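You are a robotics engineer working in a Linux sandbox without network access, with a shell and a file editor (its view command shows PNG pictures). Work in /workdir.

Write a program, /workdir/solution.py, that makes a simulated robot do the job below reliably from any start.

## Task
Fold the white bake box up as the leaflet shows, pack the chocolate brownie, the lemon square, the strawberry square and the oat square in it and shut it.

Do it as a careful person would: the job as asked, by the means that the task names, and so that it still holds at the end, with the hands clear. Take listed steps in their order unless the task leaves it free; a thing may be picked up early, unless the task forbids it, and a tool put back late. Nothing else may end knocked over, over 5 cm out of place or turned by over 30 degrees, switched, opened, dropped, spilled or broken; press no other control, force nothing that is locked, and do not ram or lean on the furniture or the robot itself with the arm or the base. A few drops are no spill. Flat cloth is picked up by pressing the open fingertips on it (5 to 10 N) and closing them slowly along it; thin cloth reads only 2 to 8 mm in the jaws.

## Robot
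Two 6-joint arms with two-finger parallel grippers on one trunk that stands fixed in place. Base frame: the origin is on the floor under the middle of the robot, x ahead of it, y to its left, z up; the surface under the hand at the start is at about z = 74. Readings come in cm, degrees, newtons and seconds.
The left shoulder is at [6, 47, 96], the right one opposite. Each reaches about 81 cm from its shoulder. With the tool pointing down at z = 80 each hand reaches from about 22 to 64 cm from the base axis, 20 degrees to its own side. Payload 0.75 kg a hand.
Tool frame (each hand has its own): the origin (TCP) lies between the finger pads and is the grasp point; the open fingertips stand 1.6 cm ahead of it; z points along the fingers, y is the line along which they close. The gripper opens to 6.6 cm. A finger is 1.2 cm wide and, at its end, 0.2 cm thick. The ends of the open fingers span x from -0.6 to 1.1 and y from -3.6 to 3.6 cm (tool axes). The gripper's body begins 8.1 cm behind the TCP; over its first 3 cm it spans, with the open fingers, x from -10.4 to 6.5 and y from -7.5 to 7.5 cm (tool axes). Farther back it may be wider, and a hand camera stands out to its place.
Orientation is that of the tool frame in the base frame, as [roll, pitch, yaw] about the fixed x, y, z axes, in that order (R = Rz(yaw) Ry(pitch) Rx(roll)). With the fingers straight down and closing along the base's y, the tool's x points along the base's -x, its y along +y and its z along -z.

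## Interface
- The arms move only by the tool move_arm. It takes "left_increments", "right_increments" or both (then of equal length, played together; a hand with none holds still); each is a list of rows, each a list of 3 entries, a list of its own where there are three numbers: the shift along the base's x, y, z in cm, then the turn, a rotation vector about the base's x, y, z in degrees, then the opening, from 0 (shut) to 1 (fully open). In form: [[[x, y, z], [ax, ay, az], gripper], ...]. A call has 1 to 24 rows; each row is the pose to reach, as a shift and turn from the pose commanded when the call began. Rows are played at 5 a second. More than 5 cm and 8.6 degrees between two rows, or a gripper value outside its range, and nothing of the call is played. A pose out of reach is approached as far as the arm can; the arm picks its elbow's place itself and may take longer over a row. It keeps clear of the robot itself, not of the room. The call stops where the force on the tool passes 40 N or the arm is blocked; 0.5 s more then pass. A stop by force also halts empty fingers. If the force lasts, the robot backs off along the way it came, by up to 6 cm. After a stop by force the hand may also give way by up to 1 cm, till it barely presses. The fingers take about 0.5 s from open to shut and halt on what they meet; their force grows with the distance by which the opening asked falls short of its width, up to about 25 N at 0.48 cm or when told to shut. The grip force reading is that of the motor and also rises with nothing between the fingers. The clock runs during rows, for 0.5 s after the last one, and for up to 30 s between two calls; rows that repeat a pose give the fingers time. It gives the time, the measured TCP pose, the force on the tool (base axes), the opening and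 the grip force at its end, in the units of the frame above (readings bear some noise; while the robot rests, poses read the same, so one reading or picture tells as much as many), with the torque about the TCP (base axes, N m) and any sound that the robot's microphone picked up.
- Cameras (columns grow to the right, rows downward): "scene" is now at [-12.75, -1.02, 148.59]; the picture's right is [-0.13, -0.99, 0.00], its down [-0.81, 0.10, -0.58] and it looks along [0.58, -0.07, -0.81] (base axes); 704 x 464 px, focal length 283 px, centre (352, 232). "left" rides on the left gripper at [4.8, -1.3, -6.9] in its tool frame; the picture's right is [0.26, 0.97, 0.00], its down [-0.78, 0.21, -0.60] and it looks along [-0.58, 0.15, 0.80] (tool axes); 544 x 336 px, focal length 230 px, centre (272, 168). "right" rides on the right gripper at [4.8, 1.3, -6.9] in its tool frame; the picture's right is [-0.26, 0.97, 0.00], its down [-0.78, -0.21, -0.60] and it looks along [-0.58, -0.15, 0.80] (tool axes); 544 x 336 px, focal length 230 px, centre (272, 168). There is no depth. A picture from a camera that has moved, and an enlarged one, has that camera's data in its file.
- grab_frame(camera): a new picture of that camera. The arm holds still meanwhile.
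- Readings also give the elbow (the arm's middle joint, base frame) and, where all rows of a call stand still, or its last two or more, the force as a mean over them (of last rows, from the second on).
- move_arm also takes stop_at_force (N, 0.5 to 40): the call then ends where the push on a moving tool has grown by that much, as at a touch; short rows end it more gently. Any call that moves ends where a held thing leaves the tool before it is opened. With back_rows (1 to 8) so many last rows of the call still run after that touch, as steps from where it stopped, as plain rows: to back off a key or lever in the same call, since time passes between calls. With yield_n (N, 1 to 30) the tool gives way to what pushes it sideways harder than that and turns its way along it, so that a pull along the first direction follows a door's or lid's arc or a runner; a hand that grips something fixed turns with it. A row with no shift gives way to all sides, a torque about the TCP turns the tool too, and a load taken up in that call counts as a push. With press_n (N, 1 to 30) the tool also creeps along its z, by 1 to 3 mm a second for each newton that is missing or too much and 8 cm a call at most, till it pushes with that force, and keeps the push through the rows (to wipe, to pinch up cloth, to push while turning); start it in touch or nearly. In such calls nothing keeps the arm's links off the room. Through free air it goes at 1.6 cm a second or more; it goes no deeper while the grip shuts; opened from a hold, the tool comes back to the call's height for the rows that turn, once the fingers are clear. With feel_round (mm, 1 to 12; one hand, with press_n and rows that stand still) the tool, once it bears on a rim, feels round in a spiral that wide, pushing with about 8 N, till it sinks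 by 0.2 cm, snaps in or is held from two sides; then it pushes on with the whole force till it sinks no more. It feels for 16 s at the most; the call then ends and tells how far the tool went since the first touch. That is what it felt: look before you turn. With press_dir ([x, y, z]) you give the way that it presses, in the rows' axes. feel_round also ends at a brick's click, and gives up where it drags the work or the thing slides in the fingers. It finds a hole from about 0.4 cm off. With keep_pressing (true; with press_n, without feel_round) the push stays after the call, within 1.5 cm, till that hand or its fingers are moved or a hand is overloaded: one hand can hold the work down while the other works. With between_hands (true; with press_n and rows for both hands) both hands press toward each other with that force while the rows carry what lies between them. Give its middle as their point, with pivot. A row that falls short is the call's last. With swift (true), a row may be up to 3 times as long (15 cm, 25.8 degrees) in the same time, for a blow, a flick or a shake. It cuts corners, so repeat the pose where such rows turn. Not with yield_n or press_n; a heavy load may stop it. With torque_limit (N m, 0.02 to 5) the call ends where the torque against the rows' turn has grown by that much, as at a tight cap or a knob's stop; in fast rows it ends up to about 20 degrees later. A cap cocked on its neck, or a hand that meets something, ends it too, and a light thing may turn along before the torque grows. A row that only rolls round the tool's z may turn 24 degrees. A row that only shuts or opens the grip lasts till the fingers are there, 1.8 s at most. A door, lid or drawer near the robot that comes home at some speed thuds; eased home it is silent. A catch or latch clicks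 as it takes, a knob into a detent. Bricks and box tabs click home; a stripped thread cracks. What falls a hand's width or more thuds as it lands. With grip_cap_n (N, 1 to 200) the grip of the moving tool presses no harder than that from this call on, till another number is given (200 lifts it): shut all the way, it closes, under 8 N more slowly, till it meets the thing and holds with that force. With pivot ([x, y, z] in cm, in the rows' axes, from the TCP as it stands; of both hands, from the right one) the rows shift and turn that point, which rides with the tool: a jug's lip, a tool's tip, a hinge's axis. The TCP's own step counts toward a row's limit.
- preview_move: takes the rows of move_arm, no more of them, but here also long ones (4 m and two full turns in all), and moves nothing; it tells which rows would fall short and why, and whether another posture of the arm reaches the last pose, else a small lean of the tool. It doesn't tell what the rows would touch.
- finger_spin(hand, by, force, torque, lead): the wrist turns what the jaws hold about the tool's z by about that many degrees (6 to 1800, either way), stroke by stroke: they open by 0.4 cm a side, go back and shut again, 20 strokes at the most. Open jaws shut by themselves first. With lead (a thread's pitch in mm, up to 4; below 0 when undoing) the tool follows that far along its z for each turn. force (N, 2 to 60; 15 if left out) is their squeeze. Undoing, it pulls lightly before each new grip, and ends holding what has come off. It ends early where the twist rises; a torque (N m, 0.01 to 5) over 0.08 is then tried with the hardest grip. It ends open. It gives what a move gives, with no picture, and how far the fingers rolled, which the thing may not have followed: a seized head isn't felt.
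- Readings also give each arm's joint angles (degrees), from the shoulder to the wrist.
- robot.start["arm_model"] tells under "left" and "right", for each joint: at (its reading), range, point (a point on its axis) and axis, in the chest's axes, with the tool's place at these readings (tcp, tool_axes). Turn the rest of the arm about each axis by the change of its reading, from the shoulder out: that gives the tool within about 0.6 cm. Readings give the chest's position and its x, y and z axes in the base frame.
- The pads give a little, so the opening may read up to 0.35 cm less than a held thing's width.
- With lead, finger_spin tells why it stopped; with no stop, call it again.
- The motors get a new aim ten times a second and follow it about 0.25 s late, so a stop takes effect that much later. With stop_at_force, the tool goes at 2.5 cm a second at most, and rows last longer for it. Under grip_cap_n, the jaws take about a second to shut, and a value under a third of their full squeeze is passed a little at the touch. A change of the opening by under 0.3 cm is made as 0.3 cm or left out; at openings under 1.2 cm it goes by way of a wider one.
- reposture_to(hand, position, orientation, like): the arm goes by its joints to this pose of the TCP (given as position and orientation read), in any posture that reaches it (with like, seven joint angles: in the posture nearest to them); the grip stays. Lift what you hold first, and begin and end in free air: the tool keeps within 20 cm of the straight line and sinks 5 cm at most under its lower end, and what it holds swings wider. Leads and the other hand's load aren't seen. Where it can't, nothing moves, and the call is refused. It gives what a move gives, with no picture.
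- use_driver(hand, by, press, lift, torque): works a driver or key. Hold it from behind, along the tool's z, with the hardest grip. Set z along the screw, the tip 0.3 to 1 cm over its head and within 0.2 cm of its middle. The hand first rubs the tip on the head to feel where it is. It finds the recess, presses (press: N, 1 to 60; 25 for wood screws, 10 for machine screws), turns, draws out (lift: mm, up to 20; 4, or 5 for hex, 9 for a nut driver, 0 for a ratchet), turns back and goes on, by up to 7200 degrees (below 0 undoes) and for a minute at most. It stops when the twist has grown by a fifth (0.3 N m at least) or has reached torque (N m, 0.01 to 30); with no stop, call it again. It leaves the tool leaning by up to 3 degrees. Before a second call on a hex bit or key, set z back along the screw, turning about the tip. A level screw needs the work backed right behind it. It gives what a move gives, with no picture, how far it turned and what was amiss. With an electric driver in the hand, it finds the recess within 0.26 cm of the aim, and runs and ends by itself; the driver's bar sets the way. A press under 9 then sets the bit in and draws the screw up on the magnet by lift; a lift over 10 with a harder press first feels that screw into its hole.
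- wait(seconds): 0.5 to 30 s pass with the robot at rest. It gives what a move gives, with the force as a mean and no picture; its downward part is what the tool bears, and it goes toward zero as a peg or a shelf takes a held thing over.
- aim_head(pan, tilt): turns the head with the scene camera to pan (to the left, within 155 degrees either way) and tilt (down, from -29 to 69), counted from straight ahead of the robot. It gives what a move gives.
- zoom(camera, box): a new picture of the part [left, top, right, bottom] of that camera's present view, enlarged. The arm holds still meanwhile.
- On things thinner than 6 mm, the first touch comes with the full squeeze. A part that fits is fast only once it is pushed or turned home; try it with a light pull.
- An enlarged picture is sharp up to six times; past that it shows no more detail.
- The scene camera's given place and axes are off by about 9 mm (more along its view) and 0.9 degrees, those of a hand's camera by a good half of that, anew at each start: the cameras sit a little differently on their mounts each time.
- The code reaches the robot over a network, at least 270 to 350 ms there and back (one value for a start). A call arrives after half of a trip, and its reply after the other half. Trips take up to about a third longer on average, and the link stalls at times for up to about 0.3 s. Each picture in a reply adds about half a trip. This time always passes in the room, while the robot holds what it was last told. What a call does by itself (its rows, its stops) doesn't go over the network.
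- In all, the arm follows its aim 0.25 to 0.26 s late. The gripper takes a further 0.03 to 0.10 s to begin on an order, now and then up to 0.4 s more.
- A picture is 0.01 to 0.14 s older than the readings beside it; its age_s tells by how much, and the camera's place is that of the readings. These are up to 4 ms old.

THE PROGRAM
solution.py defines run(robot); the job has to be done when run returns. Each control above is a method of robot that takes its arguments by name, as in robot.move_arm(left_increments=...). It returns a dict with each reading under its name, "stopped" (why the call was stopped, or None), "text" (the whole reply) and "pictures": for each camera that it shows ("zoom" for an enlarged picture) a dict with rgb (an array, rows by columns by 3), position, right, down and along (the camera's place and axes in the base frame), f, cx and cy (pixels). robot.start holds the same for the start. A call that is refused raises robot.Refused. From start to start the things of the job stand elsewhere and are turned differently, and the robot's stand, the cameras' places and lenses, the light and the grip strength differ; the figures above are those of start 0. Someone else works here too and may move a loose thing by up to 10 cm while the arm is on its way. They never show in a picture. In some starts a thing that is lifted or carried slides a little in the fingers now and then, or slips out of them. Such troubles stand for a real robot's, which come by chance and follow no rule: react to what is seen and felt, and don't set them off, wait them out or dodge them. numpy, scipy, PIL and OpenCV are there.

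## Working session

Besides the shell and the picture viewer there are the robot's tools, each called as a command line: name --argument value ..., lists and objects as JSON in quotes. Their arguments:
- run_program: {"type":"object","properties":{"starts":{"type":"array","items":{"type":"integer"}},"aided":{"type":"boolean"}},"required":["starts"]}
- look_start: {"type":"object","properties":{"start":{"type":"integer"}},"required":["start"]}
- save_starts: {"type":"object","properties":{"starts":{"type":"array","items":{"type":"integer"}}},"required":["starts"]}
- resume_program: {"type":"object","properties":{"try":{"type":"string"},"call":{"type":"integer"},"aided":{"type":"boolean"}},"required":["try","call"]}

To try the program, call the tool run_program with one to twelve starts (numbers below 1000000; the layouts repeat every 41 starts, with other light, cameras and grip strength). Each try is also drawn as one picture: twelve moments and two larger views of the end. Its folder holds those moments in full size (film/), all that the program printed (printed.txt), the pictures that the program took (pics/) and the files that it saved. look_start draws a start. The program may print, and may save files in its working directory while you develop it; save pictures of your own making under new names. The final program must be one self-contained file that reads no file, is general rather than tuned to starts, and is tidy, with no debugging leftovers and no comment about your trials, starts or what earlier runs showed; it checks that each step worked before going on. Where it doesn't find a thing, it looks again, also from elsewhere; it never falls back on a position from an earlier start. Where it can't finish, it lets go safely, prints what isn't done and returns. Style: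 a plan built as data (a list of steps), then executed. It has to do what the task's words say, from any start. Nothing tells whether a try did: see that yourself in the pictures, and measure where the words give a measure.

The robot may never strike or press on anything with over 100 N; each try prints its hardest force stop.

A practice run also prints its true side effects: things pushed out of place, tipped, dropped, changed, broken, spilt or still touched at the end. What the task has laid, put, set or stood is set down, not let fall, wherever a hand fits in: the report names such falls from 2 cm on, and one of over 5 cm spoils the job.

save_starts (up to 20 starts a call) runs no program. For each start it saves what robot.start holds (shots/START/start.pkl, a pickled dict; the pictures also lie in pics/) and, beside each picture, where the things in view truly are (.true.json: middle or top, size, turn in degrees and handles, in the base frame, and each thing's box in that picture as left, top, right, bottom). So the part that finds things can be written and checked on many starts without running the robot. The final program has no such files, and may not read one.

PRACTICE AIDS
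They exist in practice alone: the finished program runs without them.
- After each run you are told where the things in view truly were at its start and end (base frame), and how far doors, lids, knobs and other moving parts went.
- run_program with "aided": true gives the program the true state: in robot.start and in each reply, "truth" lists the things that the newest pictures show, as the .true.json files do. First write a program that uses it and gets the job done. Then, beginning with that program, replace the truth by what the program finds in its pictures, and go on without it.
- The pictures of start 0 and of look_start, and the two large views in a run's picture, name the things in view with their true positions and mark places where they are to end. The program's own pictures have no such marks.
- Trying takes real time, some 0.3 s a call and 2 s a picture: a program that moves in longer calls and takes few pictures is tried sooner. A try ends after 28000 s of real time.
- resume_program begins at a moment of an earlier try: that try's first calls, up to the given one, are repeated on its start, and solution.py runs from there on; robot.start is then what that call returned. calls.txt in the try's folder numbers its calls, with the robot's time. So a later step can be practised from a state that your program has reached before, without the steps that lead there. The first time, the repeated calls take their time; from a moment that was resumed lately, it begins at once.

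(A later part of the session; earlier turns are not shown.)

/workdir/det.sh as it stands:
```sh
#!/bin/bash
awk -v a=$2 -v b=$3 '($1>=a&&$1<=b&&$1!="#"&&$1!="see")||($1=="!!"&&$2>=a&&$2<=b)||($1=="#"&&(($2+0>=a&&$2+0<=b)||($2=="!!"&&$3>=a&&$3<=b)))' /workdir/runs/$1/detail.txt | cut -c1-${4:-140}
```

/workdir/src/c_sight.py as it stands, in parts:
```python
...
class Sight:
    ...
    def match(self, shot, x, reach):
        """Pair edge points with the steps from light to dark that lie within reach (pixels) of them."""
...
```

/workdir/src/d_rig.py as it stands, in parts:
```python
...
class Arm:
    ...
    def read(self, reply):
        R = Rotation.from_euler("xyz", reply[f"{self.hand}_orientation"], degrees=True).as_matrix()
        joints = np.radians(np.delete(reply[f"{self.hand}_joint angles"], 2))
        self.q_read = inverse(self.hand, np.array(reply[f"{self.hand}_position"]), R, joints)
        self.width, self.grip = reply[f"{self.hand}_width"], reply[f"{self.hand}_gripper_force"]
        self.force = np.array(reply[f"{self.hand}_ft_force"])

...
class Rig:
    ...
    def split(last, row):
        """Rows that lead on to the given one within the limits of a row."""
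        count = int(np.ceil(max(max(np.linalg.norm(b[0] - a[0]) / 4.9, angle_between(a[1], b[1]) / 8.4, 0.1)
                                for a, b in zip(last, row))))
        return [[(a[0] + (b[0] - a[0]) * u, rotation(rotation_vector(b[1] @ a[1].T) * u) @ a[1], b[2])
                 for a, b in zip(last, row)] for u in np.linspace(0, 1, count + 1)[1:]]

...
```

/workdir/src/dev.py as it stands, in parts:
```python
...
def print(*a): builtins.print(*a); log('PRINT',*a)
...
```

```bash
cd /workdir; sed -n 30,70p runs/098_start2/log.txt | cut -c1-200; echo; ./det.sh 098_start2 294 400 130
```

```text
== 8 turn the left front ear in call 258 t665
  267 see 0.95  box -0.2,0.2,0.3 ls=85 lfe=47(45)
  276 see 0.95  box -0.1,0.2,0.4 ls=79 lfe=87(84)
== 9 turn the right front ear in call 276 t731
  285 see 0.98  box -0.1,0.2,0.4 rs=83 rfe=46
  294 see 0.97  box -0.1,0.2,0.3 rs=78 rfe=85
== 10 crease the inner wall call 294 t796
  310 see 0.98  box -0.2,0.2,0.4
  318 see 0.97 at 38.7,25.1,0 box -0.2,0.2,0.7
  331 see 0.98 at 38.7,26.2,0 box -0.1,0.3,0.7
  339 see 0.97 at 38.7,25.1,1 box -0.2,0.2,0.1
  353 see 0.97 at 38.6,26.2,1 box -0.1,0.2,0.2
  361 see 0.97 at 38.3,25.1,-0 box -0.1,0.2,0.3
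  374 see 0.97 at 38.4,25.9,0 box -0.2,0.2,-0.0
  387 see 0.97 at 38.5,26.5,0 box -0.2,0.2,-0.1
  395 see 0.97 at 38.1,25.1,-1 box -0.1,0.3,0.0
  408 see 0.97 at 38.1,26.3,-1 box -0.1,0.2,-0.0
  416 see 0.97 at 38.0,25.2,-2 box -0.2,0.2,0.6
  429 see 0.97 at 38.1,25.9,-1 box -0.2,0.2,0.4
  445 see 0.97 at 38.0,27.0,-1 box -0.1,0.2,0.1
  452 see 0.97 at 38.3,25.1,-1 box -0.2,0.2,-0.2
  466 see 0.97 at 38.2,26.1,-0 box -0.1,0.2,0.4
  480 see 0.97 at 38.3,26.7,-0 box -0.2,0.2,0.1
  488 see 0.97 at 38.2,25.2,-1 box -0.1,0.2,0.1
  504 see 0.98 at 38.2,26.3,-1 box -0.2,0.2,-0.0
  512 see 0.98 at 38.1,25.1,-2 box -0.1,0.2,0.6
  529 see 0.98 at 38.1,26.2,-1 box -0.2,0.2,0.4 iw=17
  !! 540 stopped in row 2 (left hand): the force on the tool passed its limit at 45 N (the readings are from after the 
  546 see 0.98 at 38.1,27.7,-1 box -0.2,0.2,0.1 iw=30 rfe=81
  553 see 0.97 at 38.1,25.2,-1 box -0.2,0.2,0.5
  568 see 0.97  box -0.2,0.2,0.3 iw=46
  585 see 0.94  box -0.1,0.1,-0.0 wt=14(1?) iw=66(79?)
  601 see 0.96  box -0.1,0.2,-0.0 wt=16(2?) iw=70(85?)
  617 see 0.96  box -0.1,0.2,-0.1 iw=73(88?)
  633 see 0.97  box -0.2,0.2,-0.1 iw=74(89?)
  649 see 0.97  box -0.2,0.1,-0.1
  657 see 0.97 at 38.1,25.1,-2 box -0.2,0.1,0.7
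  673 see 0.97  box -0.2,0.2,-0.2
PRINT Stopped at 'crease the inner wall': its tries are used up. Not done: crease the inner wall; raise the front wall; square the right side; square the left side; roll the inner wall into its slots;
end call 673 t1646

#   294 see 0.97  box -0.1,0.2,0.3 rs=78 rfe=85
295 withdraw R -0.1,-19.6,6.1 e -0.0,0.0,-0.3 w6.60 g0 F4,5,-2 box -0.2,-0.0,0.3 
297 travel R -15.7,-83.1,27.0 e -0.1,-0.0,0.0 w6.60 g0 F3,-2,1 box -0.2,-0.0,0.3 
299 travel L 0.1,-12.7,7.3 e 0.1,0.1,0.0 w6.60 g0 F1,-1,1 box -0.2,-0.0,0.3 
301 take_stand L -0.1,-12.7,1.2 e -0.1,0.1,0.1 w6.60 g0 F-0,-1,1 box -0.2,-0.0,0.3 
302 take_stand L -0.1,-12.8,0.3 e -0.1,0.0,0.0 w6.41 g0 F-6,7,28 box -0.2,-0.0,0.3 
303 stroke L -0.1,-13.1,0.3 e -0.0,-0.2,0.0 w6.14 g11 F3,-5,21 box -0.2,-0.1,0.3 
304 stroke L -0.1,-13.0,0.3 e -0.0,-0.2,0.0 w6.07 g13 F4,-5,22 box -0.2,-0.1,0.3 wt=8 iw=8
305 stroke L -0.2,-13.5,0.4 e -0.1,0.3,-0.4 w3.91 g0 F3,0,23 box -0.2,-0.1,0.3 wt=0 iw=0
306 leave_stand L -0.1,-12.6,0.3 e 0.0,0.2,0.0 w6.60 g1 F-3,5,5 box -0.2,0.6,0.3 
307 leave_stand L 0.0,-12.8,6.9 e 0.1,0.0,-0.4 w6.60 g0 F-0,1,-2 box -0.2,0.6,0.3 
309 travel L -16.3,33.0,26.9 e 0.0,0.1,-0.1 w6.60 g0 F3,1,1 box -0.2,0.6,0.3 
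#   310 see 0.98  box -0.2,0.2,0.4
312 travel L 0.1,12.1,3.4 e 0.1,-0.0,0.1 w6.60 g0 F1,0,1 box -0.2,0.2,0.4 
314 slide L 1.6,12.5,0.4 e -0.0,-0.0,0.1 w6.55 g0 F-1,1,22 box 1.4,0.6,0.0 
315 slide L 0.1,12.1,0.4 e 0.1,-0.0,0.1 w6.55 g0 F3,0,18 box 0.1,0.2,0.0 
316 slide L 0.0,12.1,8.0 e 0.0,-0.0,-0.3 w6.60 g0 F-1,1,-4 box 0.0,0.3,1.0 
317 travel L -14.4,32.9,27.1 e 0.1,-0.1,0.1 w6.60 g0 F3,2,1 box 0.0,0.3,1.0 
#   318 see 0.97 at 38.7,25.1,0 box -0.2,0.2,0.7
320 travel L 0.1,-12.5,7.2 e 0.1,0.2,-0.2 w6.60 g0 F-1,0,2 box -0.2,0.2,0.7 
322 take_stand L 0.1,-12.8,1.1 e 0.2,-0.0,0.0 w6.60 g0 F1,-1,1 box -0.2,0.2,0.7 
323 take_stand L 0.2,-12.9,0.3 e 0.2,-0.1,0.0 w6.43 g0 F-2,3,27 box -0.2,0.2,0.7 
324 stroke L 0.2,-13.0,0.3 e 0.0,-0.1,0.0 w5.95 g11 F-0,-0,27 box -0.2,0.0,0.7 
325 stroke L 0.1,-13.7,0.4 e -0.0,-0.2,-0.1 w4.87 g7 F3,-6,13 box -0.2,0.5,-0.3 wt=6 iw=7 rbe=91
326 stroke L 0.1,-13.8,0.3 e -0.1,0.1,-0.4 w3.86 g0 F5,-4,20 box -0.2,0.6,-0.3 wt=0 iw=1 lbe=91
327 leave_stand L 0.2,-12.8,0.3 e 0.1,0.1,0.0 w6.58 g0 F-4,6,4 box -0.1,1.4,0.7 
328 leave_stand L 0.2,-12.9,7.0 e 0.1,0.0,-0.3 w6.55 g0 F-1,1,-3 box -0.1,1.4,0.7 
330 travel L -14.6,33.0,26.9 e -0.1,-0.0,-0.1 w6.55 g0 F4,1,1 box -0.1,1.4,0.7 
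#   331 see 0.98 at 38.7,26.2,0 box -0.1,0.3,0.7
333 travel L 0.2,12.0,3.3 e 0.2,-0.1,0.0 w6.55 g0 F1,0,2 box -0.1,0.3,0.7 
335 slide L 0.2,13.4,0.3 e 0.0,0.0,0.0 w6.55 g0 F1,0,17 box 0.1,1.5,1.0 
336 slide L 0.0,12.2,0.4 e 0.0,0.1,0.1 w6.55 g0 F-3,1,17 box 0.0,0.3,1.0 
337 slide L -0.0,12.1,8.2 e -0.0,0.0,-0.1 w6.55 g0 F-1,-0,-3 box 0.0,0.3,1.0 
338 travel L -14.4,33.1,27.0 e 0.1,0.1,0.0 w6.55 g0 F3,0,1 box 0.0,0.3,1.0 
#   339 see 0.97 at 38.7,25.1,1 box -0.2,0.2,0.1
341 travel L -0.0,-12.6,7.0 e -0.0,0.2,-0.3 w6.55 g0 F-1,3,1 box -0.2,0.2,0.1 
343 take_stand L 0.3,-12.7,1.2 e 0.2,0.0,0.2 w6.55 g0 F0,-0,2 box -0.2,0.2,0.1 
344 home_in L 0.0,-12.8,1.1 e 0.0,-0.1,-0.0 w6.55 g0 F1,-1,2 box -0.2,0.2,0.1 
345 take_stand L 0.1,-12.9,0.3 e 0.1,-0.1,0.0 w6.46 g0 F1,-1,27 box -0.2,0.2,0.1 
346 stroke L 0.1,-13.1,0.3 e 0.0,-0.1,0.0 w5.95 g12 F-0,-0,26 box -0.2,0.1,0.1 
347 stroke L 0.1,-13.0,0.3 e 0.0,-0.1,-0.0 w5.88 g13 F2,-3,21 box -0.2,0.1,0.1 wt=8 iw=8
348 stroke L -0.0,-13.6,0.4 e -0.1,-0.2,-0.2 w4.73 g0 F3,-2,19 box -0.2,0.5,0.1 wt=0 rfe=82 iw=3
349 leave_stand L 0.2,-12.7,0.3 e 0.1,0.2,0.0 w6.60 g0 F-3,5,2 box -0.2,1.3,0.1 iw=0
350 leave_stand L 0.1,-12.6,6.8 e 0.0,0.2,-0.5 w6.60 g0 F-0,2,-2 box -0.2,1.3,0.1 
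352 travel L -14.3,33.3,27.1 e -0.1,0.2,0.1 w6.60 g0 F3,2,1 box -0.2,1.3,0.1 
#   353 see 0.97 at 38.6,26.2,1 box -0.1,0.2,0.2
355 travel L 0.2,12.1,3.5 e 0.2,-0.0,0.2 w6.60 g0 F0,-0,2 box -0.1,0.2,0.2 
357 slide L -0.0,13.3,0.4 e 0.0,-0.0,0.1 w6.58 g0 F-2,2,17 box 0.0,1.4,1.0 
358 slide L -0.1,12.1,0.4 e -0.1,0.0,0.1 w6.60 g0 F-4,0,16 box -0.3,0.3,0.0 
359 slide L -0.1,12.0,8.2 e -0.0,-0.1,-0.1 w6.60 g0 F0,1,-3 box -0.3,0.3,0.0 
360 travel L -14.5,33.0,27.0 e 0.0,0.0,-0.0 w6.60 g0 F2,2,1 box -0.3,0.3,0.0 
#   361 see 0.97 at 38.3,25.1,-0 box -0.1,0.2,0.3
363 travel L 0.2,-12.7,7.4 e 0.2,0.1,0.1 w6.60 g0 F1,-1,1 box -0.1,0.2,0.3 
365 take_stand L 0.2,-12.7,1.2 e 0.2,0.1,0.1 w6.60 g0 F0,0,2 box -0.1,0.2,0.3 
366 take_stand L 0.2,-12.8,0.3 e 0.2,0.0,0.0 w6.48 g0 F-3,7,26 box -0.1,0.2,0.3 
367 stroke L 0.2,-13.0,0.3 e 0.0,-0.1,0.0 w6.07 g12 F-1,-0,29 box -0.1,0.0,0.3 
368 stroke L 0.2,-13.1,0.3 e 0.0,-0.2,-0.0 w5.83 g13 F3,-5,19 box -0.1,0.0,0.3 wt=8 iw=8
369 stroke L 0.2,-13.6,0.3 e -0.0,0.2,-0.4 w3.89 g0 F4,-1,19 box -0.1,0.2,0.3 wt=0 iw=0
370 leave_stand L 0.4,-12.6,0.3 e 0.2,0.2,0.0 w6.58 g0 F-3,5,3 box -0.1,1.0,0.3 
371 leave_stand L 0.2,-12.7,6.9 e 0.0,0.1,-0.4 w6.58 g0 F-0,-1,-3 box -0.1,1.0,0.3 
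373 travel L -14.6,33.0,27.0 e -0.1,0.1,0.0 w6.58 g0 F3,1,1 box -0.1,1.0,0.3 
#   374 see 0.97 at 38.4,25.9,0 box -0.2,0.2,-0.0
376 travel L 0.2,-12.7,7.2 e 0.2,0.1,-0.1 w6.58 g0 F0,-1,1 box -0.2,0.2,-0.0 
378 take_stand L -0.1,-12.8,1.2 e -0.1,-0.0,0.1 w6.58 g0 F0,-1,2 box -0.2,0.2,-0.0 
379 take_stand L -0.0,-12.9,0.3 e -0.0,-0.1,0.0 w6.53 g0 F-4,5,24 box -0.2,0.2,-0.0 
380 stroke L 0.0,-13.0,0.3 e 0.0,-0.1,0.0 w6.00 g12 F0,-1,25 box -0.1,0.0,-0.0 wt=1
381 stroke L 0.0,-13.0,0.3 e 0.0,-0.2,-0.0 w5.93 g14 F3,-4,22 box -0.1,0.0,-0.0 wt=8 iw=8
382 stroke L -0.0,-13.6,0.4 e -0.0,0.2,-0.4 w4.03 g0 F3,-0,22 box -0.1,0.1,-0.0 wt=0 iw=0
383 leave_stand L 0.1,-12.7,0.3 e 0.1,0.2,0.0 w6.60 g0 F-3,5,4 box -0.1,0.8,-0.0 
384 leave_stand L 0.1,-12.8,6.9 e 0.1,0.0,-0.4 w6.60 g0 F-1,1,-3 box -0.1,0.8,-0.0 
386 travel L -14.3,32.0,27.0 e 0.1,-0.1,0.0 w6.60 g0 F3,2,1 box -0.1,0.8,-0.0 
#   387 see 0.97 at 38.5,26.5,0 box -0.2,0.2,-0.1
389 travel L -0.0,12.0,3.4 e -0.0,-0.1,0.1 w6.60 g0 F1,-0,2 box -0.2,0.2,-0.1 
391 slide L -0.1,13.7,0.3 e -0.0,0.0,0.0 w6.50 g0 F-0,-0,26 box -0.2,1.7,0.0 
392 slide L -0.1,12.2,0.4 e -0.1,0.1,0.1 w6.60 g0 F-5,2,22 box -0.5,0.3,-1.0 
393 slide L -0.1,12.2,8.0 e -0.1,0.0,-0.3 w6.60 g0 F-1,1,-4 box -0.5,0.4,-1.0 
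394 travel L -14.6,33.0,27.1 e -0.1,0.0,0.1 w6.60 g0 F3,1,0 box -0.5,0.4,-1.0 
#   395 see 0.97 at 38.1,25.1,-1 box -0.1,0.3,0.0
397 travel L 0.1,-12.6,7.2 e 0.1,0.1,-0.1 w6.60 g0 F-1,0,1 box -0.1,0.3,0.0 
399 take_stand L 0.2,-12.7,1.2 e 0.2,0.0,0.1 w6.60 g0 F0,-1,1 box -0.1,0.3,0.0 
400 take_stand L 0.2,-12.8,0.3 e 0.2,0.0,0.0 w6.48 g0 F-2,5,29 box -0.1,0.2,0.0 
```

```bash
cd /workdir; ./det.sh 098_start2 513 570 130; cat > st.py <<'E'
import re,glob,sys
for d in sorted(glob.glob('runs/'+sys.argv[1])):
    try: L=open(d+'/detail.txt').read().split('\n')
    except: continue
    step=None; cnt={}
    for l in L:
        m=re.match(r'# == (\d+) ',l)
        if m: step=int(m[1]); cnt[step]=0
        elif step is not None and re.match(r'\d+ (take_stand|sweep|fold_ear|roll_front|scoop_lid|raise_back_wall|take_cake|shut_lid|press_lid)',l): 
            if not last: cnt[step]+=1
            last=True
        elif ' see ' in l or 'SEE' in l: last=False
        if step is None: last=False
    print(d[5:],' '.join('%d:%d'%kv for kv in cnt.items() if kv[0]>1))
E
python3 st.py '0[89][789]_*'
```

```text
514 travel L 0.1,-12.6,7.4 e 0.1,0.1,0.1 w6.60 g0 F1,-1,2 box -0.1,0.2,0.6 
516 take_stand L 0.3,-12.6,1.0 e 0.3,0.2,-0.1 w6.60 g0 F1,-1,2 box -0.1,0.2,0.6 
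517 home_in L -0.1,-12.6,0.8 e -0.0,0.2,-0.3 w6.60 g0 F5,-4,-2 box -0.1,0.2,0.6 
518 home_in L 0.0,-12.9,1.1 e -0.0,-0.2,-0.0 w6.60 g0 F0,1,-3 box -0.1,0.2,0.6 
519 take_stand L 0.1,-13.1,0.3 e 0.1,-0.4,0.0 w6.60 g0 F1,-3,25 box -0.1,0.2,0.6 
520 stroke L 0.2,-13.2,0.3 e 0.0,-0.1,0.0 w5.74 g12 F-4,4,26 box -0.1,0.1,0.6 
521 stroke L 0.2,-13.2,0.3 e 0.0,-0.0,-0.0 w5.64 g13 F1,-3,21 box -0.1,0.1,0.6 wt=8 iw=8
522 stroke L 0.2,-13.8,0.4 e 0.1,-0.3,-0.1 w4.97 g11 F4,-7,18 box -0.1,0.2,0.6 wt=12 iw=14
523 stroke L 0.2,-13.8,0.4 e 0.0,-0.3,-0.2 w4.87 g13 F6,-10,19 box -0.1,0.2,0.6 wt=10 iw=27
524 stroke L 0.3,-13.8,0.6 e 0.1,-0.2,-0.4 w4.27 g8 F-1,-6,25 box -0.1,0.7,0.6 wt=1 rfe=81 iw=44
525 leave_stand L 0.2,-13.1,0.3 e 0.1,0.1,0.0 w6.60 g0 F-5,5,5 box -0.2,1.3,0.6 wt=0 iw=18
526 leave_stand L 0.2,-13.1,7.0 e 0.1,0.1,-0.3 w6.60 g0 F-1,1,-3 box -0.2,1.3,0.6 
528 travel L -15.0,32.9,27.0 e 0.0,0.4,-0.0 w6.60 g0 F3,1,2 box -0.2,1.3,0.6 
#   529 see 0.98 at 38.1,26.2,-1 box -0.2,0.2,0.4 iw=17
531 travel L 0.0,-12.4,7.3 e 0.0,0.2,0.0 w6.60 g0 F-0,1,1 box -0.2,0.2,0.4 
533 take_stand L 0.2,-12.5,1.1 e 0.2,0.1,0.0 w6.60 g0 F1,-1,2 box -0.2,0.2,0.4 
534 take_stand L 0.2,-12.5,0.3 e 0.2,0.1,0.0 w6.60 g1 F-1,1,28 box -0.2,0.2,0.4 
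535 stroke L 0.2,-12.6,0.3 e 0.1,-0.0,-0.0 w6.07 g12 F-5,4,23 box -0.1,0.1,0.4 
536 stroke L 0.2,-12.6,0.3 e 0.1,0.0,-0.0 w5.90 g10 F1,-2,20 box -0.1,0.1,0.4 wt=4 iw=30
537 stroke L 0.2,-13.1,0.4 e -0.0,-0.1,-0.1 w5.09 g4 F3,-6,11 box -0.1,0.3,0.4 wt=7 iw=38
538 stroke L 0.2,-13.0,0.4 e 0.0,-0.2,-0.3 w4.92 g2 F5,-6,22 box -0.1,0.4,0.4 wt=9 iw=47
539 stroke L 0.2,-13.1,0.4 e -0.0,-0.2,-0.4 w4.61 g6 F2,-8,22 box -0.1,0.4,0.4 wt=5 iw=64
#   !! 540 stopped in row 2 (left hand): the force on the tool passed its limit at 45 N (the readings are from after the 
540 leave_stand L 0.1,-14.9,2.2 e 0.0,0.0,0.0 w5.45 g0 F-0,-1,8 box -0.3,1.4,0.4 wt=0 rfe=82 rs=78 iw=30
541 leave_stand L 0.8,-12.6,7.6 e 0.5,-0.1,0.3 w6.60 g0 F-1,-1,-2 box -0.2,1.7,0.4 rfe=80
542 travel L 0.8,-12.6,8.9 e 0.5,-0.1,0.3 w6.60 g0 F0,-0,-3 box -0.2,1.7,0.4 
545 travel L -15.0,31.5,27.2 e -0.1,0.0,0.2 w6.60 g0 F3,2,2 box -0.2,1.7,0.4 
#   546 see 0.98 at 38.1,27.7,-1 box -0.2,0.2,0.1 iw=30 rfe=81
547 travel L -0.1,12.1,3.3 e -0.1,0.0,0.0 w6.60 g0 F1,-0,3 box -0.2,0.2,0.1 
549 slide L -0.3,14.8,0.4 e -0.1,0.0,0.1 w6.60 g0 F0,3,16 box -0.6,2.9,-1.0 
550 slide L -0.2,12.2,0.3 e -0.2,0.1,0.0 w6.60 g0 F-5,2,19 box -0.6,0.4,-1.0 
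551 slide L 0.2,11.9,8.3 e 0.2,-0.2,-0.0 w6.60 g0 F-1,0,-3 box -0.6,0.4,-1.0 
552 travel L -14.6,33.1,27.0 e -0.1,0.1,-0.0 w6.60 g0 F4,1,1 box -0.6,0.4,-1.0 
#   553 see 0.97 at 38.1,25.2,-1 box -0.2,0.2,0.5
555 travel L 0.1,-12.3,7.3 e 0.1,-0.0,-0.0 w6.60 g0 F2,-2,3 box -0.2,0.2,0.5 
557 take_stand L 0.0,-12.2,1.0 e 0.0,0.0,-0.1 w6.60 g0 F1,-2,2 box -0.2,0.2,0.5 
558 take_stand L 0.0,-12.1,0.3 e 0.0,0.1,0.0 w6.60 g0 F1,-0,25 box -0.2,0.2,0.5 
559 stroke L 0.1,-12.3,0.3 e 0.1,0.4,0.0 w5.16 g7 F-1,3,24 box -0.1,0.1,0.5 wt=4 iw=42
560 stroke L 0.1,-12.3,0.3 e 0.0,0.4,-0.1 w4.87 g2 F1,2,19 box -0.1,0.1,0.5 wt=8 iw=52
561 stroke L 0.1,-12.3,0.4 e 0.0,0.4,-0.2 w4.61 g0 F1,2,20 box -0.1,0.1,0.5 wt=11 iw=62
562 stroke L 0.1,-12.3,0.4 e 0.0,0.4,-0.4 w4.27 g0 F1,3,20 box -0.1,0.0,0.5 wt=12 iw=74
563 stroke L 0.1,-12.3,0.4 e 0.0,0.3,-0.5 w3.79 g0 F1,0,19 box -0.1,0.0,0.5 wt=11 iw=88
564 leave_stand L 0.1,-12.0,0.3 e 0.1,0.1,0.1 w6.58 g1 F-4,4,3 box -0.3,0.3,0.5 wt=1 iw=46
565 leave_stand L 0.1,-12.0,7.2 e 0.1,0.1,-0.1 w6.58 g0 F-1,1,-3 box -0.3,0.3,0.5 
567 travel L -15.0,32.6,27.0 e -0.1,0.2,-0.0 w6.58 g0 F3,1,1 box -0.3,0.3,0.5 
#   568 see 0.97  box -0.2,0.2,0.3 iw=46
570 travel L -0.0,-11.3,7.2 e -0.0,0.1,-0.1 w6.58 g0 F1,1,1 box -0.2,0.2,0.3 
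087_start0 2:3 3:3 4:3 5:4 6:2 7:2 8:2 9:2 10:9
087_start3 2:3 3:3 4:3 5:2 6:2 7:2 8:4 9:2 10:9
087_start4 2:3 3:3 4:3 5:3 6:2 7:2 8:2 9:2 10:7 11:4 12:1 13:1 14:3 15:4 16:6 17:6 18:1 19:2 20:6 21:2 22:1
088_start0 2:3 3:3 4:2 5:2 6:2 7:2 8:2 9:2 10:8 11:4 12:1 13:1 14:1 15:5 16:8 17:3 18:1 19:2 20:4 21:2 22:0
088_start1 
088_start14 
088_start18 2:4 3:3 4:2 5:2 6:2 7:2 8:2 9:2 10:5 11:3 12:1 13:1 14:1 15:8 16:7 17:3 18:1 19:2 20:4 21:2 22:0
088_start3 2:3 3:2 4:2 5:2 6:2 7:2 8:2 9:2 10:6 11:4 12:1 13:1 14:1 15:9
088_start8 
089_start1 2:3 3:2 4:2 5:3 6:2 7:2 8:2 9:2 10:5 11:4 12:1 13:1 14:1 15:4 16:4 17:3 18:1 19:0
089_start12 2:3 3:2 4:2 5:1 6:2 7:2 8:2 9:2 10:5 11:4 12:1 13:1 14:3 15:4 16:5 17:4 18:1 19:2 20:10
089_start14 2:3 3:3 4:2 5:1 6:2 7:2 8:2 9:2 10:6 11:4 12:1 13:1 14:1 15:4 16:6 17:4 18:1 19:0
089_start16 2:3 3:3 4:2 5:2 6:2 7:2 8:2 9:2 10:6 11:3 12:1 13:1 14:1
089_start3 2:3 3:3 4:2 5:2 6:2 7:2 8:2 9:2 10:5 11:4 12:1 13:1 14:2 15:4 16:5 17:4 18:1 19:2 20:7 21:10
089_start8 2:3 3:3 4:2 5:1 6:2 7:2 8:2 9:2 10:6 11:3 12:1 13:1 14:1 15:4 16:4 17:3 18:1 19:2 20:1
097_start12 20:1 21:1
098_start1 2:3 3:2 4:2 5:2 6:2 7:2 8:2 9:2 10:5 11:4 12:1 13:1 14:1 15:4 16:4 17:3 18:1 19:2 20:4 21:1 22:1
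098_start14 2:3 3:4 4:2 5:1 6:2 7:2 8:2 9:2 10:4 11:6 12:1 13:1 14:1 15:5 16:5 17:5 18:1 19:2 20:4 21:4 22:2
098_start16 2:4 3:3 4:2 5:6 6:2 7:2 8:2 9:2 10:8 11:4 12:1 13:1 14:1 15:4 16:5 17:7 18:1 19:2 20:3
098_start2 2:3 3:3 4:2 5:2 6:2 7:2 8:2 9:2 10:20
098_start3 2:3 3:3 4:2 5:1 6:2 7:2 8:2 9:2 10:4 11:4 12:1 13:1 14:1 15:4 16:4 17:3 18:1 19:2 20:6 21:1 22:0
098_start5 2:3 3:3 4:2 5:2 6:2 7:2 8:2 9:2 10:6 11:4 12:1 13:1 14:1 15:5 16:4 17:4 18:1 19:2 20:4 21:1 22:1
098_start6 2:5 3:4 4:2 5:2 6:2 7:2 8:2 9:2 10:6 11:3 12:1 13:1 14:2 15:4 16:6 17:3 18:1 19:2
098_start8 2:3 3:3 4:2 5:2 6:2 7:2 8:2 9:2 10:4 11:4 12:1 13:1 14:1 15:4 16:4 17:3 18:3 19:2 20:4 21:1 22:0
```

```bash
cd /workdir; grep -n "== 1[5-9]\|== 2" runs/098_start14/log.txt; sed -n '/== 15/,$p' runs/098_start14/log.txt | cut -c1-150 | grep -v cakes | head -50; ./det.sh 098_start14 1040 1080 150
```

```text
7:== 2 crease the right side call 74 t136
62:== 15 turn the left lid wing in call 550 t1440
70:== 16 turn the right lid wing in call 651 t1682
78:== 17 turn the lid flap in call 748 t1925
87:== 18 crease the lid call 833 t2141
91:== 19 raise the back wall call 864 t2241
94:== 20 pack the cakes call 875 t2296
103:== 21 shut the lid call 992 t2506
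112:== 22 press the lid home call 1105 t2882
== 15 turn the left lid wing in call 550 t1440
  558 see 0.98 at 40.2,14.9,8 box -0.7,0.5,0.8
  566 see 0.93 at 40.2,14.8,3 box -0.6,0.5,0.9
  580 see 0.93 at 41.1,14.9,3 box -0.7,0.4,0.5 llw=11
  596 see 0.92  box -0.6,0.4,0.4 llw=38
  615 see 0.91 at 41.3,14.8,2 box -0.7,0.5,0.2 llw=83
  633 see 0.74  box -0.6,0.4,1.0 llw=91(39)
  651 see 0.74 at 41.9,14.2,-1 box -0.6,0.4,0.5 llw=94(25)
== 16 turn the right lid wing in call 651 t1682
  659 see 0.75 at 39.9,14.9,-0 box -0.6,0.5,1.0 llw=94(25)
  674 see 0.74 at 39.7,14.8,1 box -0.6,0.5,1.1 llw=94(25) rlw=8
  689 see 0.73 at 39.4,14.8,2 box -0.6,0.4,0.9 llw=94(26) rlw=31
  705 see 0.76 at 38.4,14.2,6 box -0.7,0.5,0.3 llw=94(26) rlw=40
  723 see 0.76  box -0.6,0.5,0.9 llw=94(26) rlw=70
  731 see 0.76 at 39.8,14.8,3 box -0.6,0.5,1.0 llw=94(26)
  748 see 0.76  box -0.7,0.4,0.9 llw=94(26) rlw=94
== 17 turn the lid flap in call 748 t1925
  758 see 0.76 at 39.9,13.7,3 box -0.6,0.4,1.1 llw=94(26)
  766 see 0.75 at 40.1,14.9,2 box -0.7,0.4,1.0 llw=94(26)
  776 see 0.73 at 40.6,12.3,3 box -0.6,0.5,0.4 lf=2 llw=94(26)
  784 see 0.75 at 40.0,14.7,2 box -0.7,0.5,0.4 llw=94(26)
  797 see 0.75 at 40.1,12.8,2 box -0.6,0.5,0.4 lf=18 llw=94(26)
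  805 see 0.73 at 39.7,14.7,0 box -0.7,0.5,0.5 llw=94(26)
  819 see 0.73  box -0.6,0.4,0.4 lf=41 llw=94(26)
  833 see 0.74  box -0.7,0.4,0.3 lf=57 llw=93(26)
== 18 crease the lid call 833 t2141
  842 see 0.73 at 33.7,14.7,3 box -0.6,0.4,0.2 llw=94(26)
  851 see 0.75  box -0.7,0.3,0.3 llw=94(26)
  864 see 0.71  box -0.7,0.3,0.8 lid=43 lf=55 lfe=87(91) rfe=86(91)
== 19 raise the back wall call 864 t2241
  872 see 0.76  box -0.7,0.3,0.7 bw=12(15) lid=54(50) lfe=87(91) rfe=86(91)
  875 see 0.80  box -0.7,0.4,0.3 bw=34 lid=50 lfe=87(91) rfe=86(91)
  899 see 0.80  box -0.6,0.3,0.6 llw=94(26)
  930 see 0.80  box -0.6,0.3,0.6 llw=94(26)
  955 see 0.80  box -0.6,0.3,0.6 llw=94(26)
  986 see 0.80  box -0.7,0.3,0.6 llw=93(26)
== 21 shut the lid call 992 t2506
  1003 see 0.81  box -0.7,0.4,0.9 bw=90 lid=65
  1020 see 0.89  box -0.6,0.3,0.5 bw=48 lid=55(52) lf=74(77) llw=93(16)
  1031 see 0.78  box -0.6,0.3,0.9 bw=89 lid=66 lf=66(77)
  1049 see 0.87  box -0.7,0.3,0.2 bw=49(51) lid=56(53) lf=71(77) llw=93(14)
  1060 see 0.78  box -0.6,0.4,0.7 bw=88 lid=66 lf=77
  1077 see 0.84  box -0.7,0.4,0.9 bw=49(51) lid=57(53) lf=70(77) llw=93(12)
  1088 see 0.80  box -0.6,0.4,0.4 wt=83(80) bw=89 lid=67 lf=68(77)
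  1105 see 0.72  box -0.5,0.3,0.3 lid=81 lf=96
== 22 press the lid home call 1105 t2882
  1114 see 0.72  box -0.5,0.4,0.5
  1123 see 0.72  box -0.5,0.4,0.5
PRINT Stopped at 'press the lid home': its tries are used up. Not done: press the lid home.
end call 1123 t2920
1040 shut_lid L 0.4,8.7,4.3 e 0.4,-0.5,0.7 w6.53 g0 F-3,5,7 R -0.4,-6.9,5.4 e -0.4,0.0,-0.9 w4.00 g1 F1,1,-5 box -0.1,-0.1,-0.1 lf=128 lid=82
1041 shut_lid L 0.4,8.7,4.3 e 0.4,-0.5,0.7 w6.53 g0 F-3,5,6 R -0.2,-7.3,5.3 e -0.1,-0.0,-0.7 w1.47 g0 F3,2,-4 box -0.1,-0.1,0.9 bw=87 lf=127 lid=84
1042 shut_lid R -0.0,-14.7,6.5 e -0.0,-0.2,-0.1 w1.47 g0 F3,5,-3 box -0.1,-0.1,0.9 lf=92 lid=85
1043 shut_lid L 0.3,8.6,4.2 e 0.3,-0.6,0.6 w6.53 g0 F-2,5,5 box -0.1,-0.1,0.9 bw=88 lf=89 lid=90 rbe=90
1044 shut_lid L -0.1,11.3,6.6 e -0.0,0.0,-0.1 w6.56 g0 F3,-2,-2 box -0.3,0.5,-0.1 bw=84 lf=77 lid=68 rbe=89
1045 travel L -8.3,44.0,26.9 e 0.1,0.0,-0.2 w6.56 g0 F4,1,1 box -0.3,0.5,-0.1 
1047 travel R -10.7,-72.0,27.0 e -0.1,0.0,0.0 w6.59 g0 F3,-2,1 box -0.3,0.5,-0.1 bw=51 llw=14 lid=53
#   1049 see 0.87  box -0.7,0.3,0.2 bw=49(51) lid=56(53) lf=71(77) llw=93(14)
1051 travel R 0.1,-10.9,7.9 e 0.1,-0.1,0.1 w6.59 g0 F1,1,1 box -0.7,0.3,0.2 
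1053 bring_lid_over R 0.1,-9.3,3.9 e 0.1,-0.0,0.0 w6.59 g0 F-1,-4,1 box -0.7,0.3,0.2 rbe=88
1054 travel L 0.1,20.7,5.0 e 0.1,-0.0,0.1 w1.76 g0 F1,-0,1 box -0.7,0.4,0.2 lid=52
1056 bring_lid_over L 0.2,13.7,2.1 e 0.2,-0.0,0.2 w0.00 g0 F-2,-0,3 box -0.7,0.4,0.2 
1057 bring_lid_over L 0.0,9.8,3.6 e 0.0,-0.2,0.2 w0.00 g0 F-2,3,1 box -0.8,0.4,1.2 bw=78 lid=50 rbe=89
1058 bring_lid_over L -0.3,8.7,3.5 e -0.2,-0.1,-0.1 w6.59 g1 F-1,4,-3 box -0.8,0.3,0.2 lfe=91 bw=90 lid=64 rbe=90
1059 bring_lid_over R 0.1,-13.5,8.5 e 0.1,0.1,-0.2 w6.59 g0 F0,-0,-2 box -0.7,-0.1,0.2 lfe=90 bw=88 lid=65
#   1060 see 0.78  box -0.6,0.4,0.7 bw=88 lid=66 lf=77
1061 shut_lid R 0.1,-10.0,7.7 e 0.0,0.1,0.0 w6.59 g0 F-2,-5,1 box -0.6,0.2,0.7 bw=86 lid=66
1062 shut_lid R -0.1,-6.6,7.2 e -0.1,0.5,0.4 w6.59 g0 F-3,-6,1 box -0.6,0.1,0.7 lf=110
1063 shut_lid L 0.0,9.0,4.1 e 0.0,-0.2,0.5 w6.53 g0 F-3,8,5 R -0.0,-5.6,6.8 e -0.0,0.1,-0.1 w6.59 g0 F-4,-12,-1 box -0.5,0.1,0.7 bw=85 lf=127 lid=70
1064 shut_lid L 0.4,9.1,4.4 e 0.4,-0.1,0.8 w6.46 g0 F-3,11,8 R 0.0,-5.8,6.7 e 0.0,-0.0,-0.2 w5.41 g3 F-4,-15,1 box -0.2,-0.0,0.7 lf=126 lid=71 rbe=89
1065 shut_lid L 0.4,8.8,4.6 e 0.4,-0.4,1.0 w6.53 g0 F-2,5,3 R -0.4,-6.0,6.1 e -0.4,0.1,-0.8 w3.87 g0 F3,4,-3 box -0.1,-0.0,0.7 bw=87 lf=127
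1066 shut_lid L 0.4,8.7,4.7 e 0.4,-0.5,1.1 w6.59 g0 F-2,2,6 R -0.2,-6.2,5.9 e -0.2,0.2,-0.7 w4.00 g0 F4,5,-3 box -0.1,-0.0,0.7 bw=88 lf=128 lid=72 rbe
1067 shut_lid L 0.4,8.7,4.4 e 0.4,-0.5,0.8 w6.59 g0 F-1,6,12 R -0.2,-6.7,5.6 e -0.2,-0.0,-0.9 w6.59 g0 F2,1,-5 box -0.1,-0.0,0.7 lid=77
1068 shut_lid L 0.3,8.7,4.3 e 0.3,-0.5,0.7 w6.56 g0 F-2,4,6 R -0.3,-6.9,5.5 e -0.3,0.0,-0.7 w4.00 g0 F2,2,-4 box -0.1,-0.0,0.7 lf=129 lid=79
1069 shut_lid L 0.3,8.7,4.3 e 0.3,-0.5,0.7 w6.53 g0 F-2,6,6 R -0.1,-7.3,5.3 e -0.1,-0.0,-0.7 w1.66 g1 F2,2,-4 box -0.1,-0.0,0.7 lid=82
1070 shut_lid R -0.0,-14.7,6.4 e -0.0,-0.2,-0.2 w1.38 g0 F2,4,-3 box -0.1,-0.0,0.7 lf=93 lid=83
1071 shut_lid L 0.3,8.7,4.2 e 0.3,-0.6,0.6 w6.53 g0 F-2,4,4 box -0.1,-0.0,0.7 lbe=93 bw=89 lf=90 lid=89
1072 shut_lid L 0.1,11.4,6.5 e 0.1,0.1,-0.2 w6.56 g0 F3,-3,-1 box -0.2,0.2,0.7 bw=84 lf=77 lid=67 rbe=89
1073 travel L -9.3,44.0,27.0 e 0.0,-0.1,-0.0 w6.56 g0 F3,2,1 box -0.2,0.2,0.7 
1075 travel R -10.0,-71.9,26.9 e -0.1,-0.0,-0.1 w6.56 g0 F3,-1,0 box -0.2,0.2,0.7 bw=51 llw=12 lid=53
#   1077 see 0.84  box -0.7,0.4,0.9 bw=49(51) lid=57(53) lf=70(77) llw=93(12)
1079 travel R -0.1,-10.8,7.6 e -0.1,-0.1,-0.2 w6.56 g0 F-1,-2,2 box -0.7,0.4,0.9 
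```

```bash
cd /workdir; ./det.sh 098_start14 596 651 130; ls runs/098_start14/keep | tr '\n' ' ' | cut -c1-200
```

```text
#   596 see 0.92  box -0.6,0.4,0.4 llw=38
598 travel L -4.8,23.3,7.3 e 0.1,0.1,0.0 w6.59 g0 F0,-0,2 box -0.6,0.4,0.4 
600 take_stand L -5.1,23.4,0.9 e -0.2,0.2,-0.2 w6.59 g0 F-1,-1,3 box -0.6,0.4,0.4 
601 home_in L -4.9,23.2,1.1 e -0.0,0.0,-0.0 w6.59 g0 F-1,1,-2 box -0.6,0.4,0.4 
602 take_stand L -4.8,23.2,0.5 e 0.1,0.0,0.1 w6.59 g0 F2,3,18 box -0.6,0.4,0.4 
603 stroke L -5.1,23.2,0.4 e 0.1,-0.0,0.1 w5.25 g5 F1,0,14 box -0.7,0.4,0.4 llw=50
604 stroke L -5.1,23.1,0.5 e 0.2,-0.0,0.0 w4.58 g3 F0,-1,18 box -0.7,0.4,0.4 llw=71
605 stroke L -5.1,23.1,0.5 e -0.3,-0.0,0.1 w5.02 g0 F-9,-0,26 box -0.7,0.4,0.4 llw=73
606 stroke L -5.1,23.1,0.5 e -0.3,-0.1,0.1 w4.86 g0 F-13,1,27 box -0.7,0.4,0.4 llw=82
607 stroke L -5.1,23.1,0.5 e -0.2,-0.1,-0.0 w4.26 g0 F-12,1,20 box -0.7,0.4,0.4 llw=98
608 stroke L -5.3,23.2,0.5 e -0.3,-0.0,-0.1 w2.75 g0 F-13,1,30 box -0.7,0.4,0.4 llw=116
609 stroke L -5.3,23.2,0.5 e -0.3,0.0,-0.0 w1.76 g0 F-16,2,31 box -0.7,0.4,0.4 llw=132
610 stroke L -5.3,23.2,0.5 e -0.4,-0.0,-0.1 w1.28 g0 F-14,0,27 box -0.6,0.4,0.4 llw=144
611 leave_stand L -4.9,23.2,0.5 e -0.1,0.0,0.2 w6.43 g0 F-2,1,13 box -0.3,0.4,-0.6 llw=81
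612 leave_stand L -4.7,23.3,7.3 e 0.0,0.2,-0.0 w6.56 g0 F0,1,-3 box -0.4,0.4,-0.6 
614 travel L -15.1,43.9,27.0 e 0.0,0.1,-0.0 w6.56 g0 F1,1,-3 box -0.4,0.4,-0.6 
#   615 see 0.91 at 41.3,14.8,2 box -0.7,0.5,0.2 llw=83
617 travel L -3.1,23.2,7.3 e 0.0,0.0,-0.0 w6.56 g0 F-0,-0,2 box -0.7,0.5,0.2 
619 take_stand L -3.5,23.5,0.9 e -0.3,0.3,-0.2 w6.56 g0 F-2,-0,1 box -0.7,0.5,0.2 
620 home_in L -3.0,23.2,1.1 e 0.1,-0.0,-0.0 w6.56 g0 F-0,0,-4 box -0.7,0.5,0.2 
621 take_stand L -2.9,23.2,0.5 e 0.2,-0.0,0.1 w6.59 g1 F4,-1,19 box -0.7,0.5,0.2 
622 stroke L -3.2,23.2,0.5 e -0.2,0.0,0.2 w5.38 g0 F-5,0,17 box -0.8,0.5,1.2 
623 stroke L -3.2,23.1,0.5 e -0.2,0.0,0.1 w5.95 g0 F-8,-0,20 box -0.8,0.5,1.2 
624 stroke L -3.2,23.1,0.5 e -0.2,-0.0,0.0 w6.27 g0 F-6,1,18 box -0.8,0.5,1.2 llw=84
625 stroke L -3.2,23.1,0.5 e -0.1,-0.0,0.0 w6.21 g0 F-7,0,19 box -0.8,0.5,1.2 llw=91
626 stroke L -3.1,23.1,0.6 e -0.1,-0.0,0.0 w5.63 g0 F-8,1,20 box -0.8,0.5,1.2 llw=81
627 flatten L -3.2,23.2,0.5 e -0.2,0.0,0.1 w1.98 g0 F-3,-1,29 box -0.9,0.5,1.2 
628 flatten L -2.9,23.1,0.5 e 0.2,-0.1,0.1 w5.09 g0 F3,-2,15 box -0.6,0.5,1.2 
629 leave_stand L -2.9,23.2,0.5 e 0.1,-0.0,0.2 w6.59 g0 F1,-0,8 box -0.6,0.5,1.2 llw=10
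630 leave_stand L -3.0,23.1,7.3 e -0.0,-0.0,-0.1 w6.59 g0 F0,1,-3 box -0.6,0.5,1.2 llw=39
632 travel L -15.9,43.7,27.1 e -0.0,0.0,0.1 w6.59 g0 F-0,1,-2 box -0.6,0.5,1.2 
#   633 see 0.74  box -0.6,0.4,1.0 llw=91(39)
635 travel L -3.3,23.3,7.3 e -0.1,0.1,-0.0 w6.59 g0 F1,0,2 box -0.6,0.4,1.0 
637 take_stand L -3.5,23.6,1.0 e -0.3,0.4,-0.1 w6.59 g0 F-3,1,3 box -0.3,0.0,-3.0 z75.6 t10 llw=18
638 home_in L -3.3,23.4,1.0 e -0.1,0.2,-0.1 w6.59 g0 F-3,1,1 box -0.2,-0.2,-3.0 z75.5 t9 llw=17
639 take_stand L -3.2,23.3,0.5 e -0.0,0.1,0.2 w6.56 g0 F-4,2,21 box -0.1,-0.3,-3.0 llw=0
640 stroke L -3.5,23.3,0.4 e -0.3,-0.0,0.1 w4.67 g0 F-6,-1,19 box -0.2,-0.3,-3.0 llw=1
641 stroke L -3.5,23.3,0.5 e -0.2,-0.0,0.1 w5.22 g0 F-7,0,19 box -0.2,-0.3,-3.0 llw=20
642 stroke L -3.5,23.2,0.5 e -0.2,-0.1,0.1 w5.54 g0 F-8,-1,19 box -0.2,-0.3,-3.0 llw=25
643 stroke L -3.5,23.2,0.5 e -0.2,-0.1,0.0 w5.76 g0 F-8,-0,20 box -0.2,-0.3,-3.0 
644 stroke L -3.4,23.2,0.6 e -0.2,-0.1,0.1 w5.63 g0 F-9,0,22 box -0.2,-0.3,-3.0 
645 flatten L -3.5,23.3,0.5 e -0.2,-0.0,0.1 w1.73 g0 F-3,-1,30 box -0.2,-0.3,-3.0 
646 flatten L -3.2,23.2,0.5 e 0.0,-0.1,0.0 w4.93 g0 F2,-1,16 box 0.0,-0.3,-3.0 
647 leave_stand L -3.3,23.3,0.5 e -0.1,-0.0,0.2 w6.59 g0 F-0,-1,9 box 0.0,-0.3,-3.0 llw=8
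648 leave_stand L -3.1,23.3,7.3 e 0.1,-0.0,-0.0 w6.59 g0 F0,1,-3 box 0.0,-0.3,-3.0 llw=25
650 travel L -15.9,43.8,27.0 e -0.1,0.1,0.0 w6.59 g0 F1,0,-3 box 0.0,-0.3,-3.0 
#   651 see 0.74 at 41.9,14.2,-1 box -0.6,0.4,0.5 llw=94(25)
0009_see.pkl 0014_left.pkl 0016_left.pkl 0018_left.pkl 0021_left.pkl 0023_left.pkl 0025_left.pkl 0029_left.pkl 0031_left.pkl 0033_left.pkl 0035_left.pkl 0042_right.pkl 0044_right.pkl 0046_right.pkl 00
```

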